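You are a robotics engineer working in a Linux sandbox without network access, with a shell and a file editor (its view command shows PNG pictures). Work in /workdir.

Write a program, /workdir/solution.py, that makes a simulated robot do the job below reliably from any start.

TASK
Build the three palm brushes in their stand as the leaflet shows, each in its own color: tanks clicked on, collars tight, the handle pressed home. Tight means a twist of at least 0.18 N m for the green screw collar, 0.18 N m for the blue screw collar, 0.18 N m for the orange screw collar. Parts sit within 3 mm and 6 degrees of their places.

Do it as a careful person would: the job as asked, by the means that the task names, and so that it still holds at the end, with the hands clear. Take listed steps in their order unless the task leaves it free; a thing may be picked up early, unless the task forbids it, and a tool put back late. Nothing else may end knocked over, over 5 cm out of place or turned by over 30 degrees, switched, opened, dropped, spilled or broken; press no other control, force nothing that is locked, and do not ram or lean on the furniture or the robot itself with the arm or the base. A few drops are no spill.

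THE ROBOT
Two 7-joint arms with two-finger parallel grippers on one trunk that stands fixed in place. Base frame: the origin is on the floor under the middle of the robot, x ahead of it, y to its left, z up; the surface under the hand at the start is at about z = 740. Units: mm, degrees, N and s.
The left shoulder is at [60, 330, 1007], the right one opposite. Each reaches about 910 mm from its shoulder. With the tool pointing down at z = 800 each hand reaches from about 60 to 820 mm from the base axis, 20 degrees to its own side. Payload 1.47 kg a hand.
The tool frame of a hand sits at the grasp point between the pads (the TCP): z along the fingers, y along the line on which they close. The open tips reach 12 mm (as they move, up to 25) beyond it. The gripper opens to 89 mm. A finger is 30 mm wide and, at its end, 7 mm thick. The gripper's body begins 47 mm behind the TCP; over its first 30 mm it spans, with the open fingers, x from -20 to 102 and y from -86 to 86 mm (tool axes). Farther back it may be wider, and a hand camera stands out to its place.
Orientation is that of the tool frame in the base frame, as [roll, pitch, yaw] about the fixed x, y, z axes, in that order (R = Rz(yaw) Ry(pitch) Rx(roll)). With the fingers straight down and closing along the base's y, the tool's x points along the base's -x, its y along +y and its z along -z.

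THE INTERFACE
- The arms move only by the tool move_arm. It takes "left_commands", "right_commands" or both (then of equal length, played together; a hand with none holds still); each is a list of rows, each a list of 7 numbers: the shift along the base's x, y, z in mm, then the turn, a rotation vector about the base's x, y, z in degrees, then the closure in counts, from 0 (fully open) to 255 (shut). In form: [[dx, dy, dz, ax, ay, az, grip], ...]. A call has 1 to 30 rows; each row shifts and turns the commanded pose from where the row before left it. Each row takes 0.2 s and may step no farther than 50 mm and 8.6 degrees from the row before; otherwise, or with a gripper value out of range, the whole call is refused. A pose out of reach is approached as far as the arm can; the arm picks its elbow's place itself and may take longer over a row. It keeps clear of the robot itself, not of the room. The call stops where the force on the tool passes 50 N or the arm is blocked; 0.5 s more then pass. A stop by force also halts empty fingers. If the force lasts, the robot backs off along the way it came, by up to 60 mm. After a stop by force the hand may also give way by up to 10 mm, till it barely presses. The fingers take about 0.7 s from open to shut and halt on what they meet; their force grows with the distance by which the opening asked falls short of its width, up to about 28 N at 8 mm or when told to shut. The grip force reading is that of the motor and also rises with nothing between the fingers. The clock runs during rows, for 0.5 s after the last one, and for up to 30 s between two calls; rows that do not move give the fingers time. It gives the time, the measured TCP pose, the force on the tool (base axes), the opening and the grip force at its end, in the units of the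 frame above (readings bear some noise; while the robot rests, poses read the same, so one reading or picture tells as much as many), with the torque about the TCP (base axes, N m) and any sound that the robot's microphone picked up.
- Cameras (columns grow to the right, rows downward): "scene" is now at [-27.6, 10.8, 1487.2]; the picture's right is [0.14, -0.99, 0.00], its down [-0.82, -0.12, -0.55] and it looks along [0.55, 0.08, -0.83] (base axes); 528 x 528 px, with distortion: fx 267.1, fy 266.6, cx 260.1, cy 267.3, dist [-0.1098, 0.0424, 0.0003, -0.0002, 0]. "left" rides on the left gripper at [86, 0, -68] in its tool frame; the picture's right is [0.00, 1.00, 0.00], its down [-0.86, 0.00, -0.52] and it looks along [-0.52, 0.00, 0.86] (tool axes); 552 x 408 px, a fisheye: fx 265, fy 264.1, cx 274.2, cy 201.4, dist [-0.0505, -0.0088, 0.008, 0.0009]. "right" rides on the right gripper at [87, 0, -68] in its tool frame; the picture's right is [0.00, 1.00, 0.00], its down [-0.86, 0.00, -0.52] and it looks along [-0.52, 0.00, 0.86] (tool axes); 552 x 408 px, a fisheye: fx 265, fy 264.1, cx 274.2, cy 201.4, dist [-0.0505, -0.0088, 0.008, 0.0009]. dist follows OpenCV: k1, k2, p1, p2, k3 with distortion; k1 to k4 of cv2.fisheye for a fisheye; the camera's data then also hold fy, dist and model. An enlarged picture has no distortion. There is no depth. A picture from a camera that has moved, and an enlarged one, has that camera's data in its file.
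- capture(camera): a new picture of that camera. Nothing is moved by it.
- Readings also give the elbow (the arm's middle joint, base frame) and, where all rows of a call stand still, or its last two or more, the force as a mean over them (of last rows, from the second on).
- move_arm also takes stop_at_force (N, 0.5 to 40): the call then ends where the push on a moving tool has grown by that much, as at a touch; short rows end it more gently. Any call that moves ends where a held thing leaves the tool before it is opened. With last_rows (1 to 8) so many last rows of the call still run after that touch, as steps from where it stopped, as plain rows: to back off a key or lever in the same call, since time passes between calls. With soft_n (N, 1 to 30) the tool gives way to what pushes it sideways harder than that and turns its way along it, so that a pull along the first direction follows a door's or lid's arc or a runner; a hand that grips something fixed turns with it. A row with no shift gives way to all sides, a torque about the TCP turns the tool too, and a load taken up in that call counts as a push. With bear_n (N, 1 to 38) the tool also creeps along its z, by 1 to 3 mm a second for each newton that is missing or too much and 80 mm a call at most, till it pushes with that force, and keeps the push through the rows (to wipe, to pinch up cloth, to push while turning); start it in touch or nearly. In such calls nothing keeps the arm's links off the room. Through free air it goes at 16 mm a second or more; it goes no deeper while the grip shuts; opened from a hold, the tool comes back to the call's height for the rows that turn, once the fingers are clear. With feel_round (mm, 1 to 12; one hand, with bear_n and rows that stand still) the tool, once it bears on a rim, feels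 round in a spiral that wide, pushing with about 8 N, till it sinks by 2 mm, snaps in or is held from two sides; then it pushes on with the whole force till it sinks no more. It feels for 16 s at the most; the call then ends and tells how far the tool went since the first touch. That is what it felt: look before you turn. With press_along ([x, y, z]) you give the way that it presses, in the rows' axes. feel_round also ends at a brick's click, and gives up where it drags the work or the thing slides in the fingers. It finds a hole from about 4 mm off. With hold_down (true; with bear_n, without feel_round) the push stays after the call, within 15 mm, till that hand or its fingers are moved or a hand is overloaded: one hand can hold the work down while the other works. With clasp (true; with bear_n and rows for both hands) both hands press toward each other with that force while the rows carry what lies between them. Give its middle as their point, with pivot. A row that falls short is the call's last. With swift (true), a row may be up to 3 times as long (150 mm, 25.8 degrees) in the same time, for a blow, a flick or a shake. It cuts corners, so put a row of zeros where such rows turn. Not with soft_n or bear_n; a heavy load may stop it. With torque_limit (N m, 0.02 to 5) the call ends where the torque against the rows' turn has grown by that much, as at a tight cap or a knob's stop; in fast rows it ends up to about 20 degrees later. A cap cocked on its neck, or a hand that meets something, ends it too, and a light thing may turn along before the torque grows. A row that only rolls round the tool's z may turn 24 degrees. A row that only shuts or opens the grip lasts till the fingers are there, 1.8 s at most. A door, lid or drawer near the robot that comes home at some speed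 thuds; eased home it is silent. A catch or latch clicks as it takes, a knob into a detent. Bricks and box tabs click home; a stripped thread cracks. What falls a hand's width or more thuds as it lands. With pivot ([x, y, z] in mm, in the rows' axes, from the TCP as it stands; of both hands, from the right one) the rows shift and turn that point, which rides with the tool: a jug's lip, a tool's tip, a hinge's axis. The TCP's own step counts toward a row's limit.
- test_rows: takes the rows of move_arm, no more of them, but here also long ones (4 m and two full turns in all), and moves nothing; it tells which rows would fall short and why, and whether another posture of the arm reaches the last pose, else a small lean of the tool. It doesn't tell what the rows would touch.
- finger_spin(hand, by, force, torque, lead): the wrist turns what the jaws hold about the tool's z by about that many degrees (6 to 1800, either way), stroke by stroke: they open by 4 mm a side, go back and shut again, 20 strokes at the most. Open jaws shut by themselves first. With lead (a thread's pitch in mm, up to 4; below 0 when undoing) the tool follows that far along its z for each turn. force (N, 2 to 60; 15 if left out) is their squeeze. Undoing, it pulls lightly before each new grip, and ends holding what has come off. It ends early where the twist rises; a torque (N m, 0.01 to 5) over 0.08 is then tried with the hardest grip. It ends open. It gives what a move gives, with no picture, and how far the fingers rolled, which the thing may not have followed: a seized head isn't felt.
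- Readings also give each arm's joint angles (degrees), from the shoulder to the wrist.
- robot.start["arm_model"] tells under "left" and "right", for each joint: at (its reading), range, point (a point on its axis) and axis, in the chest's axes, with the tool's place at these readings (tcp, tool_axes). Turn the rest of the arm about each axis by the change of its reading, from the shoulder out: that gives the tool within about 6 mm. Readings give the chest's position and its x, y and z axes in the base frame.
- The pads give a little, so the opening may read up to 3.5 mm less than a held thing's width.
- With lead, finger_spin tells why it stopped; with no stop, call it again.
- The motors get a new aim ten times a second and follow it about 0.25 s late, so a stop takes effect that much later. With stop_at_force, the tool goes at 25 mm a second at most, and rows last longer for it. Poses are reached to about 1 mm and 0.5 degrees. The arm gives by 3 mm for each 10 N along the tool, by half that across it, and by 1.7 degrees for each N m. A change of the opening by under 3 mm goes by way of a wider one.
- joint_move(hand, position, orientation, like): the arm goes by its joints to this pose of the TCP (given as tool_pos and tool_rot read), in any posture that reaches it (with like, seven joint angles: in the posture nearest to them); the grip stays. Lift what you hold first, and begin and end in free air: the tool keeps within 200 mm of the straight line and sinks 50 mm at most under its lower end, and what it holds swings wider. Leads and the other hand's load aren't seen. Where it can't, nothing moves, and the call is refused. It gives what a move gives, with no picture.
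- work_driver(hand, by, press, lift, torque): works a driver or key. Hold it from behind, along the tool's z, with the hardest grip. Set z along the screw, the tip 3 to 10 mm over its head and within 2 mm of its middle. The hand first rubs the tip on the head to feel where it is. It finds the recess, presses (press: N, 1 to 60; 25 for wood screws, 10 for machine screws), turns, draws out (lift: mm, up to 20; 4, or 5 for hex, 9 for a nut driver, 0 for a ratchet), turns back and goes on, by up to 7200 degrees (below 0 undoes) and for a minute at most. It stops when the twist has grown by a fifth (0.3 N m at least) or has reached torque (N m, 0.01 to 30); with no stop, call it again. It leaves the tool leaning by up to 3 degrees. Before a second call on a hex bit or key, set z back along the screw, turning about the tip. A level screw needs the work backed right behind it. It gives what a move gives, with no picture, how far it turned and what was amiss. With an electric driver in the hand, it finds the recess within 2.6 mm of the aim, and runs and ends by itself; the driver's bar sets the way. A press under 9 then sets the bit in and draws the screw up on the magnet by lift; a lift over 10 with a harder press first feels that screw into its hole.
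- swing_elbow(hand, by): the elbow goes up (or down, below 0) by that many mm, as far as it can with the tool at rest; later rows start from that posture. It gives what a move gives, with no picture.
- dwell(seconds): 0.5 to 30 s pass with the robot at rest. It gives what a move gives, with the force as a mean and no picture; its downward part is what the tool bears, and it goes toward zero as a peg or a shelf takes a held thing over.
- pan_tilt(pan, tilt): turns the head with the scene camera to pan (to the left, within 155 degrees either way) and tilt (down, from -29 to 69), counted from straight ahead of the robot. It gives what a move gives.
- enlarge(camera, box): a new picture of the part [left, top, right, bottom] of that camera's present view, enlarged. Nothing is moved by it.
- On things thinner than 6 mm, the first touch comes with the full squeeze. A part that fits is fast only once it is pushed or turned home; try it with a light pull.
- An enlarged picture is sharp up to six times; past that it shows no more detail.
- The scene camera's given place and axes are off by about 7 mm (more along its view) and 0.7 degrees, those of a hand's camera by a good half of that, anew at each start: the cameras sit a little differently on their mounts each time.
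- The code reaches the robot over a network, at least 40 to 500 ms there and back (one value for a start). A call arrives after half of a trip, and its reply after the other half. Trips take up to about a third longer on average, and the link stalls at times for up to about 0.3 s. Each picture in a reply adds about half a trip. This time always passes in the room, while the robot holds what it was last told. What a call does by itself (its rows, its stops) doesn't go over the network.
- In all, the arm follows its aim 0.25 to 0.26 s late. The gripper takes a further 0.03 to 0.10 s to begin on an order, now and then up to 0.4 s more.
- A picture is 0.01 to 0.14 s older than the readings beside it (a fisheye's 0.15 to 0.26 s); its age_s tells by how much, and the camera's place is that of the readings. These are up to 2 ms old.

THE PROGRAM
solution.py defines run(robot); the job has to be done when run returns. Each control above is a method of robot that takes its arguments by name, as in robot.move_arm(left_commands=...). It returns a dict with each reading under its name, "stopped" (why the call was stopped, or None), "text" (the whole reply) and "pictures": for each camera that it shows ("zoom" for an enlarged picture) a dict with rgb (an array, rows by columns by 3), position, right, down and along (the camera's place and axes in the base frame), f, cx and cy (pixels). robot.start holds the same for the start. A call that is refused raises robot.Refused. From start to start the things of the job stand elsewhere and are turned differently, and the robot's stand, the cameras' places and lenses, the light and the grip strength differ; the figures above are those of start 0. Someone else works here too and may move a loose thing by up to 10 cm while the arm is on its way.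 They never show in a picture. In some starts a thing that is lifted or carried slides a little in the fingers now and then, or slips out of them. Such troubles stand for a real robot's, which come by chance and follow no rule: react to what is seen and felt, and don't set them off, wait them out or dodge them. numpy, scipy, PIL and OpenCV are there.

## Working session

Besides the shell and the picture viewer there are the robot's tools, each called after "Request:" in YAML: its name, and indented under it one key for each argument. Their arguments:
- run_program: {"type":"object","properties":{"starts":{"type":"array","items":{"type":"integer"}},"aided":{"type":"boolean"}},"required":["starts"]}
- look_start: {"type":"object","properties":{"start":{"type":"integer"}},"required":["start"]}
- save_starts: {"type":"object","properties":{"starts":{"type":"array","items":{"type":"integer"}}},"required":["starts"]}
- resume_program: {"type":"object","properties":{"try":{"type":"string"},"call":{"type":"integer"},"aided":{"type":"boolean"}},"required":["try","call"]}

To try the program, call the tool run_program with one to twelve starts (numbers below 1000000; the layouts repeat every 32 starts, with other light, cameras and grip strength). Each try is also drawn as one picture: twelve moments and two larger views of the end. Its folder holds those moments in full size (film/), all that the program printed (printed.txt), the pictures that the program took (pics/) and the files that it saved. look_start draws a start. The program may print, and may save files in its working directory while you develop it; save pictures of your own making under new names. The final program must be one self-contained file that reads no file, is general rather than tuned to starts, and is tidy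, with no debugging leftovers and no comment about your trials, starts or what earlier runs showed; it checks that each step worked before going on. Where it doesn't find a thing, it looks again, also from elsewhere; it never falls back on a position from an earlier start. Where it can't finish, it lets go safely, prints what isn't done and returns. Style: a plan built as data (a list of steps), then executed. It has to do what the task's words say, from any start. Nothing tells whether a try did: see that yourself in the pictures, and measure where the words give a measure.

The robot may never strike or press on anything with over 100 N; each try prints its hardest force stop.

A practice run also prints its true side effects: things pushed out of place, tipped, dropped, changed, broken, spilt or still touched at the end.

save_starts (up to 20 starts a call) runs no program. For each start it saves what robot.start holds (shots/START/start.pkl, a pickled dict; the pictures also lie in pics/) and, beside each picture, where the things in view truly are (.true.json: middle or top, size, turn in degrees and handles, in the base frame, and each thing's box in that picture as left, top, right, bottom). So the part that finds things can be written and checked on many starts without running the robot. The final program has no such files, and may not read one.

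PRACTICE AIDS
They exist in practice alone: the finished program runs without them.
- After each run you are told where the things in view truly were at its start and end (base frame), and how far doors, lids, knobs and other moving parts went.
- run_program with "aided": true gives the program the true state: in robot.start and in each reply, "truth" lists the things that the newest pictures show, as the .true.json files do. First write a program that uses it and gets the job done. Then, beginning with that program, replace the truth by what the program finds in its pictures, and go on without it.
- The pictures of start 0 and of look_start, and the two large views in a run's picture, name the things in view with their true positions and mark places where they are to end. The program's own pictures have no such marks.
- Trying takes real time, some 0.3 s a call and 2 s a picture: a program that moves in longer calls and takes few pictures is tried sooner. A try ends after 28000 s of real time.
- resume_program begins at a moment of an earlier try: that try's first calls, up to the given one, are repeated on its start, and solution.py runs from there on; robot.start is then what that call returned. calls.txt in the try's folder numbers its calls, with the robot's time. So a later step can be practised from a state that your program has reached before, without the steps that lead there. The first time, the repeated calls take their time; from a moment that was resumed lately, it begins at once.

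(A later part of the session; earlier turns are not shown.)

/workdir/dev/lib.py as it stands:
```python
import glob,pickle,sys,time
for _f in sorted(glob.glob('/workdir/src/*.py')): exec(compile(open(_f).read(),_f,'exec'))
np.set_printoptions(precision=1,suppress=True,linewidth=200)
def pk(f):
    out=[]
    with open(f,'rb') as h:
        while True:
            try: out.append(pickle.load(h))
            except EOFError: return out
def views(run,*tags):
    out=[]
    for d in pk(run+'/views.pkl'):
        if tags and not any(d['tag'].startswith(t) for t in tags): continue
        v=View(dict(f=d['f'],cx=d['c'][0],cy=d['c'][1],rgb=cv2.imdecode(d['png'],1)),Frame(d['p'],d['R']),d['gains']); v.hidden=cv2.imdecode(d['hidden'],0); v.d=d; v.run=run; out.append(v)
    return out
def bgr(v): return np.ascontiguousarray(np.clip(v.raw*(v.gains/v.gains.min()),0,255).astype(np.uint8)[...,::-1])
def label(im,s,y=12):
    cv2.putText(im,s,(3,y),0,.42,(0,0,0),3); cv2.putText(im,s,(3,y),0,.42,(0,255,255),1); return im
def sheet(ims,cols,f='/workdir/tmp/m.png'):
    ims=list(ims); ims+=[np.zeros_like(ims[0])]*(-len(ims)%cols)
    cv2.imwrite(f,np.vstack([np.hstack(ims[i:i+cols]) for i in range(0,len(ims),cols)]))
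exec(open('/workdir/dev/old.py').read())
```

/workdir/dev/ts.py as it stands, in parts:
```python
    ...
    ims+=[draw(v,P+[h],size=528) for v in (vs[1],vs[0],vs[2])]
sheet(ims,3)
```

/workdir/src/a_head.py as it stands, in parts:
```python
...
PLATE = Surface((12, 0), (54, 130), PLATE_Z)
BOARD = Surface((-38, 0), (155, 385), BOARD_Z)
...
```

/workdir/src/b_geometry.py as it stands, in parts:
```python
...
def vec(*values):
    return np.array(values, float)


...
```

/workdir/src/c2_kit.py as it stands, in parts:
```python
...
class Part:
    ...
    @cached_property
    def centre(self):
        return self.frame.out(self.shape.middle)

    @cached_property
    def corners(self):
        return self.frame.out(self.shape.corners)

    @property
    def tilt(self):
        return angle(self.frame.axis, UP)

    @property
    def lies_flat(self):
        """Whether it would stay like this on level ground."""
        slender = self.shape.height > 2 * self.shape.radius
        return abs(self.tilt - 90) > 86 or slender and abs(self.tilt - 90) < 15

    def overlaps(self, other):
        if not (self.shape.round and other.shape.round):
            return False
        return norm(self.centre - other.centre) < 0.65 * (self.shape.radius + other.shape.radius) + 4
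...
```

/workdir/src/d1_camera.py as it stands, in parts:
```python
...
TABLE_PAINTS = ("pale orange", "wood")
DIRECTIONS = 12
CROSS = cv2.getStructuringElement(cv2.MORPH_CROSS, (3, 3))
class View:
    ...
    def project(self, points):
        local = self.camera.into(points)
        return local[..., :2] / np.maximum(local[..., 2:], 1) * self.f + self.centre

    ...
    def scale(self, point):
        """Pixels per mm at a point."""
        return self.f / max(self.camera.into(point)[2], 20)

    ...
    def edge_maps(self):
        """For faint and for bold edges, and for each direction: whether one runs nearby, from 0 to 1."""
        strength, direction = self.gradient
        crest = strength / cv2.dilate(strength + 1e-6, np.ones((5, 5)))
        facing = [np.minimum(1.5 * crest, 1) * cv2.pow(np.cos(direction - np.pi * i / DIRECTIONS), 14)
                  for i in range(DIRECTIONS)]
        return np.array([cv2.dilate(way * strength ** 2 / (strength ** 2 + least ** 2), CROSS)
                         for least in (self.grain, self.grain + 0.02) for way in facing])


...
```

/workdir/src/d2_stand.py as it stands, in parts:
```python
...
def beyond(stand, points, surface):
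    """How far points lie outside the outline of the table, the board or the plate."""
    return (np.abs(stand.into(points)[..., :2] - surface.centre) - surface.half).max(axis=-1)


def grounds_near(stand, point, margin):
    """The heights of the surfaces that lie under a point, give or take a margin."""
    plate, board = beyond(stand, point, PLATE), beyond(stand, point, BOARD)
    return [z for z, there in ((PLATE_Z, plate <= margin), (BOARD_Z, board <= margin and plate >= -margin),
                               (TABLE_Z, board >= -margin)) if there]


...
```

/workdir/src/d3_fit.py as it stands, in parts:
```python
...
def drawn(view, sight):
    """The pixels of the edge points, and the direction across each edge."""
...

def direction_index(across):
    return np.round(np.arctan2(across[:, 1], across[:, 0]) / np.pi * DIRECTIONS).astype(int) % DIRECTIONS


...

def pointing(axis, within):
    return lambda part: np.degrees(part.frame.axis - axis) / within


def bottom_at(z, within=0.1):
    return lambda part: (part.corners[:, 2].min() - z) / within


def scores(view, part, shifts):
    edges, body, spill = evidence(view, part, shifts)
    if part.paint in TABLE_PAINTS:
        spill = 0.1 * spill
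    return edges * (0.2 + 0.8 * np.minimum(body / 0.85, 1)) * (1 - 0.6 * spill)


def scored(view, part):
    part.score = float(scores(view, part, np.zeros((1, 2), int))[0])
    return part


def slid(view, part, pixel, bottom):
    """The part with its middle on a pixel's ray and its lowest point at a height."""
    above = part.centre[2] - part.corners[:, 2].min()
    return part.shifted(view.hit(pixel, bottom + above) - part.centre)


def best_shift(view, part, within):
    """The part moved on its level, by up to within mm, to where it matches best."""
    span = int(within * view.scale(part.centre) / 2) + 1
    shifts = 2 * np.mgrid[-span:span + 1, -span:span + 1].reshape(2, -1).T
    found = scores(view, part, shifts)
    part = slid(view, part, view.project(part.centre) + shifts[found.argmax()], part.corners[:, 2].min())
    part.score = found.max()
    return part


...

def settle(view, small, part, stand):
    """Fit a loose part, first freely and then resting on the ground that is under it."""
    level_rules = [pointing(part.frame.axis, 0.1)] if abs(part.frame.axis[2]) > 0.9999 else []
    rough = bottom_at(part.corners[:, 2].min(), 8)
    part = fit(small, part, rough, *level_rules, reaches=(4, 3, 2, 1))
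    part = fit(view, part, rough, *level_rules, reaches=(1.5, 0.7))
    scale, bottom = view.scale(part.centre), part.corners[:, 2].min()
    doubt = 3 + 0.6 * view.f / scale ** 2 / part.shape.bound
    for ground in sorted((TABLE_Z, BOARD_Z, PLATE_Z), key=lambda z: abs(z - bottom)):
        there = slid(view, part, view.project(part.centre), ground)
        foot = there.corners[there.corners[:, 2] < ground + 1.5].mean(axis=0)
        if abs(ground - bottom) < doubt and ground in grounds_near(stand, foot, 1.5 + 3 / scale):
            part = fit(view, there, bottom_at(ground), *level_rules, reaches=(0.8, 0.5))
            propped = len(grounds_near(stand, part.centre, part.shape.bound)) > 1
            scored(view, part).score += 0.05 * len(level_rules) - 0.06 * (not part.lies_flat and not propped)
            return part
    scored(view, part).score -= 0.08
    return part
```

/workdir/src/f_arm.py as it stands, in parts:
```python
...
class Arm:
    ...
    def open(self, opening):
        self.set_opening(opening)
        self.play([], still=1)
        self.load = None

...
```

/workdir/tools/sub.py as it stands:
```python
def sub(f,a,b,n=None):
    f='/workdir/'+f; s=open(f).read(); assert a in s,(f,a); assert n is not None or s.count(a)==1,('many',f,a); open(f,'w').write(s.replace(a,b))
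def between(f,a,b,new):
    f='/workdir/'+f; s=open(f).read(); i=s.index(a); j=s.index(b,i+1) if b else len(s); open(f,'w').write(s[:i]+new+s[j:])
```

```bash
cd /workdir && python3 - <<'E'
exec(open('tools/sub.py').read())
f='src/d3_fit.py'
between(f,'def direction_index','def pointing','''def scores(view, part, span=0):
    """From 0 to 1, how well the part matches when shifted by up to span steps of two pixels each way."""
    sight = part.sight(view.camera.p)
    pixels, across = drawn(view, sight)
    facing = np.arctan2(across[:, 1], across[:, 0])

    def share(maps, spots, unseen, weights=1.0, layers=0):
        weights = np.ones(len(spots), np.float32) * np.float32(weights)
        weights /= np.maximum(weights.sum(axis=-1, keepdims=True), 1e-9)
        shown = weights @ patches(view.shown_map, 0, spots, span)
        missing = 0.3 * (1 - shown)
        return (weights @ patches(maps, layers, spots, span) + missing * unseen) / (shown + missing)

    layers = np.round(facing / np.pi * DIRECTIONS).astype(int) % DIRECTIONS + DIRECTIONS * sight.outer
    sectors = np.cos(facing - np.arange(4)[:, None] * np.pi / 4) ** 4
    edges = share(view.edge_maps, pixels, 0.2, sectors * sight.weights, layers)
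    paint = view.paint_map(part.paint)
    body = share(paint, view.project(sight.body), 0.7)
    rim = pixels + across * max(2.5, 1.5 * view.scale(part.centre))
    spill = share(paint, rim[sight.rimmed], 0, sight.weights[sight.rimmed]) * (part.paint not in TABLE_PAINTS)
    spill += share(paint, view.project(sight.bare), 0) * len(sight.bare) / (len(sight.bare) + len(sight.body))
    return ((edges.mean(axis=0) + edges.min(axis=0)) / 2
            * (0.2 + 0.8 * np.minimum(body / 0.85, 1)) * (1 - 0.6 * spill))


''')
between(f,'def scores(view, part, shifts)','def scored','')
sub(f,"np.zeros((1, 2), int))[0]",")[0]")
sub(f,"part, )[0]","part)[0]")
sub(f,'''    shifts = 2 * np.mgrid[-span:span + 1, -span:span + 1].reshape(2, -1).T
    found = scores(view, part, shifts)
    part = slid(view, part, view.project(part.centre) + shifts[found.argmax()], part.corners[:, 2].min())''','''    found = scores(view, part, span)
    shift = 2 * (vec(*divmod(found.argmax(), 2 * span + 1))[::-1] - span)
    part = slid(view, part, view.project(part.centre) + shift, part.bottom)''')
sub(f,"span = int(within * view.scale(part.centre) / 2) + 1","span = min(int(within * view.scale(part.centre) / 2) + 1, MARGIN // 4)")
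sub(f,"part.corners[:, 2].min()","part.bottom",0)
sub(f,'''        foot = there.corners[there.corners[:, 2] < ground + 1.5].mean(axis=0)
        if abs(ground - bottom) < doubt and ground in grounds_near(stand, foot, 1.5 + 3 / scale):''','''        if abs(ground - bottom) < doubt and can_rest(there, ground, stand, 1.5 + 3 / scale):''')
sub(f,'def settle(','''def can_rest(part, ground, stand, margin):
    """Whether the ground lies under the part's foot, and nothing higher is in the part's way."""
    heights = part.corners[:, 2]
    sunk = any(np.any((beyond(stand, part.corners, surface) < -margin) & (heights < surface.top - 4))
               for surface in (BOARD, PLATE))
    return not sunk and ground in grounds_near(stand, part.corners[heights < ground + 1.5].mean(axis=0), margin)


def settle(''')
sub('src/c2_kit.py','''    @property
    def tilt''','''    @property
    def bottom(self):
        return self.corners[:, 2].min()

    @property
    def tilt''')
f='src/d1_camera.py'
sub(f,'''        return np.array([cv2.dilate(way * strength ** 2 / (strength ** 2 + least ** 2), CROSS)
                         for least in (self.grain, self.grain + 0.02) for way in facing])''','''        return self.padded(*(cv2.dilate(way * strength ** 2 / (strength ** 2 + least ** 2), CROSS)
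                             for least in (self.grain, self.grain + 0.02) for way in facing))

    @cached_property
    def shown_map(self):
        return self.padded(np.float32(1))

    def paint_map(self, name):
        if (name, MARGIN) not in self.paints:
            self.paints[name, MARGIN] = self.padded(self.paint(name))
        return self.paints[name, MARGIN]

    def padded(self, *layers):
        """Maps that are 0 where the picture is hidden, and in a margin round it."""
        return np.array([np.pad(layer * (self.hidden == 0), MARGIN) for layer in layers], np.float32)


def patches(maps, layers, pixels, span):
    """The values of padded maps round each pixel: every second one, span of them each way."""
    windows = np.lib.stride_tricks.sliding_window_view(maps, (4 * span + 1,) * 2, axis=(1, 2))[..., ::2, ::2]
    x, y = np.clip(np.round(pixels).astype(int) + MARGIN - 2 * span, 0, np.array(windows.shape[2:0:-1]) - 1).T
    return windows[layers, y, x].reshape(len(pixels), (2 * span + 1) ** 2)''')
sub(f,"DIRECTIONS = 12","DIRECTIONS, MARGIN = 12, 65")
E
sed -i 's/^    ims+=\[draw(v,P.*$/    ims+=[label(draw(max(vs[:3],key=lambda v:-abs(v.project(p.centre)-264).max()),[p],1.5,200),f"{p} {p.score:.2f}") for p in P[-8:]]/; s/sheet(ims,3)/sheet(ims,8)/' dev/ts.py; python3 dev/ts.py 3 8 11
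```

```text
[210. -70. 740.] 7.795530354457327 1.1645467281341553
handle [ -43.8 -345.5  753.7] 2.311620153002417 0.6344569325447083
18 30.969244480133057
orange tank 0.85 0/None None; orange collar 0.82 0/None None; orange head 0.74 0/0 [-8  3  0]; white plunger 0.74 0/0 [-6  4  0]; green collar 0.74 0/0 [-7  5  0]; green button 0.72 45/42 [-10   5   1]; green head 0.65 180/0 [0 8 0]; blue head 0.62 26/25 [-9  4  0]; white plunger 0.62 0/0 [-8  3  0]; blue button 0.53 31/31 [-8  6  1]
REJ [('blue collar', 0.59, ['blue head']), ('blue head', 0.55, ['blue collar']), ('blue collar', 0.59, ['blue head']), ('green head', 0.63, ['green collar']), ('orange head', 0.62, ['orange collar'])]
[219.   54.5 740. ] -9.050449570848174 1.404599905014038
handle [ -41.3 -345.7  752. ] 0.270826561383767 0.5508817434310913
18 25.597472190856934
orange collar 0.82 32/None None; red valve 0.78 0/0 [ 2 14  0]; green button 0.77 35/33 [ 1 17  1]; blue tank 0.77 0/0 [ 2 13  0]; blue head 0.76 0/0 [ 2 15  0]; orange head 0.76 0/0 [ 3 16  0]; green tank 0.72 0/0 [ 2 14  0]; orange tank 0.65 90/None None; white plunger 0.56 0/0 [ 2 14  0]
REJ [('green collar', 0.48, ['green head']), ('green head', 0.54, ['green collar']), ('orange head', 0.51, ['orange collar']), ('orange collar', 0.5, ['orange head'])]
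[184.5  22.  740. ] 1.803049960044589 1.1975207328796387
handle [ -39.5 -350.   752.3] 0.636026277916153 0.5710110664367676
18 22.974857091903687
orange collar 0.95 0/None None; blue head 0.80 0/0 [-1 -3  0]; blue collar 0.79 0/0 [ 1 -4  0]; red valve 0.79 0/0 [  4   2 -12]; white plunger 0.77 8/0 [ 2 -4  0]; orange head 0.76 0/0 [-1 -4  0]; red valve 0.74 0/90 [-4 -4  4]; orange tank 0.69 90/None None
REJ [('blue head', 0.59, ['blue collar']), ('green head', 0.49, ['green collar']), ('orange collar', 0.52, ['orange head']), ('orange head', 0.53, ['orange collar'])]
```

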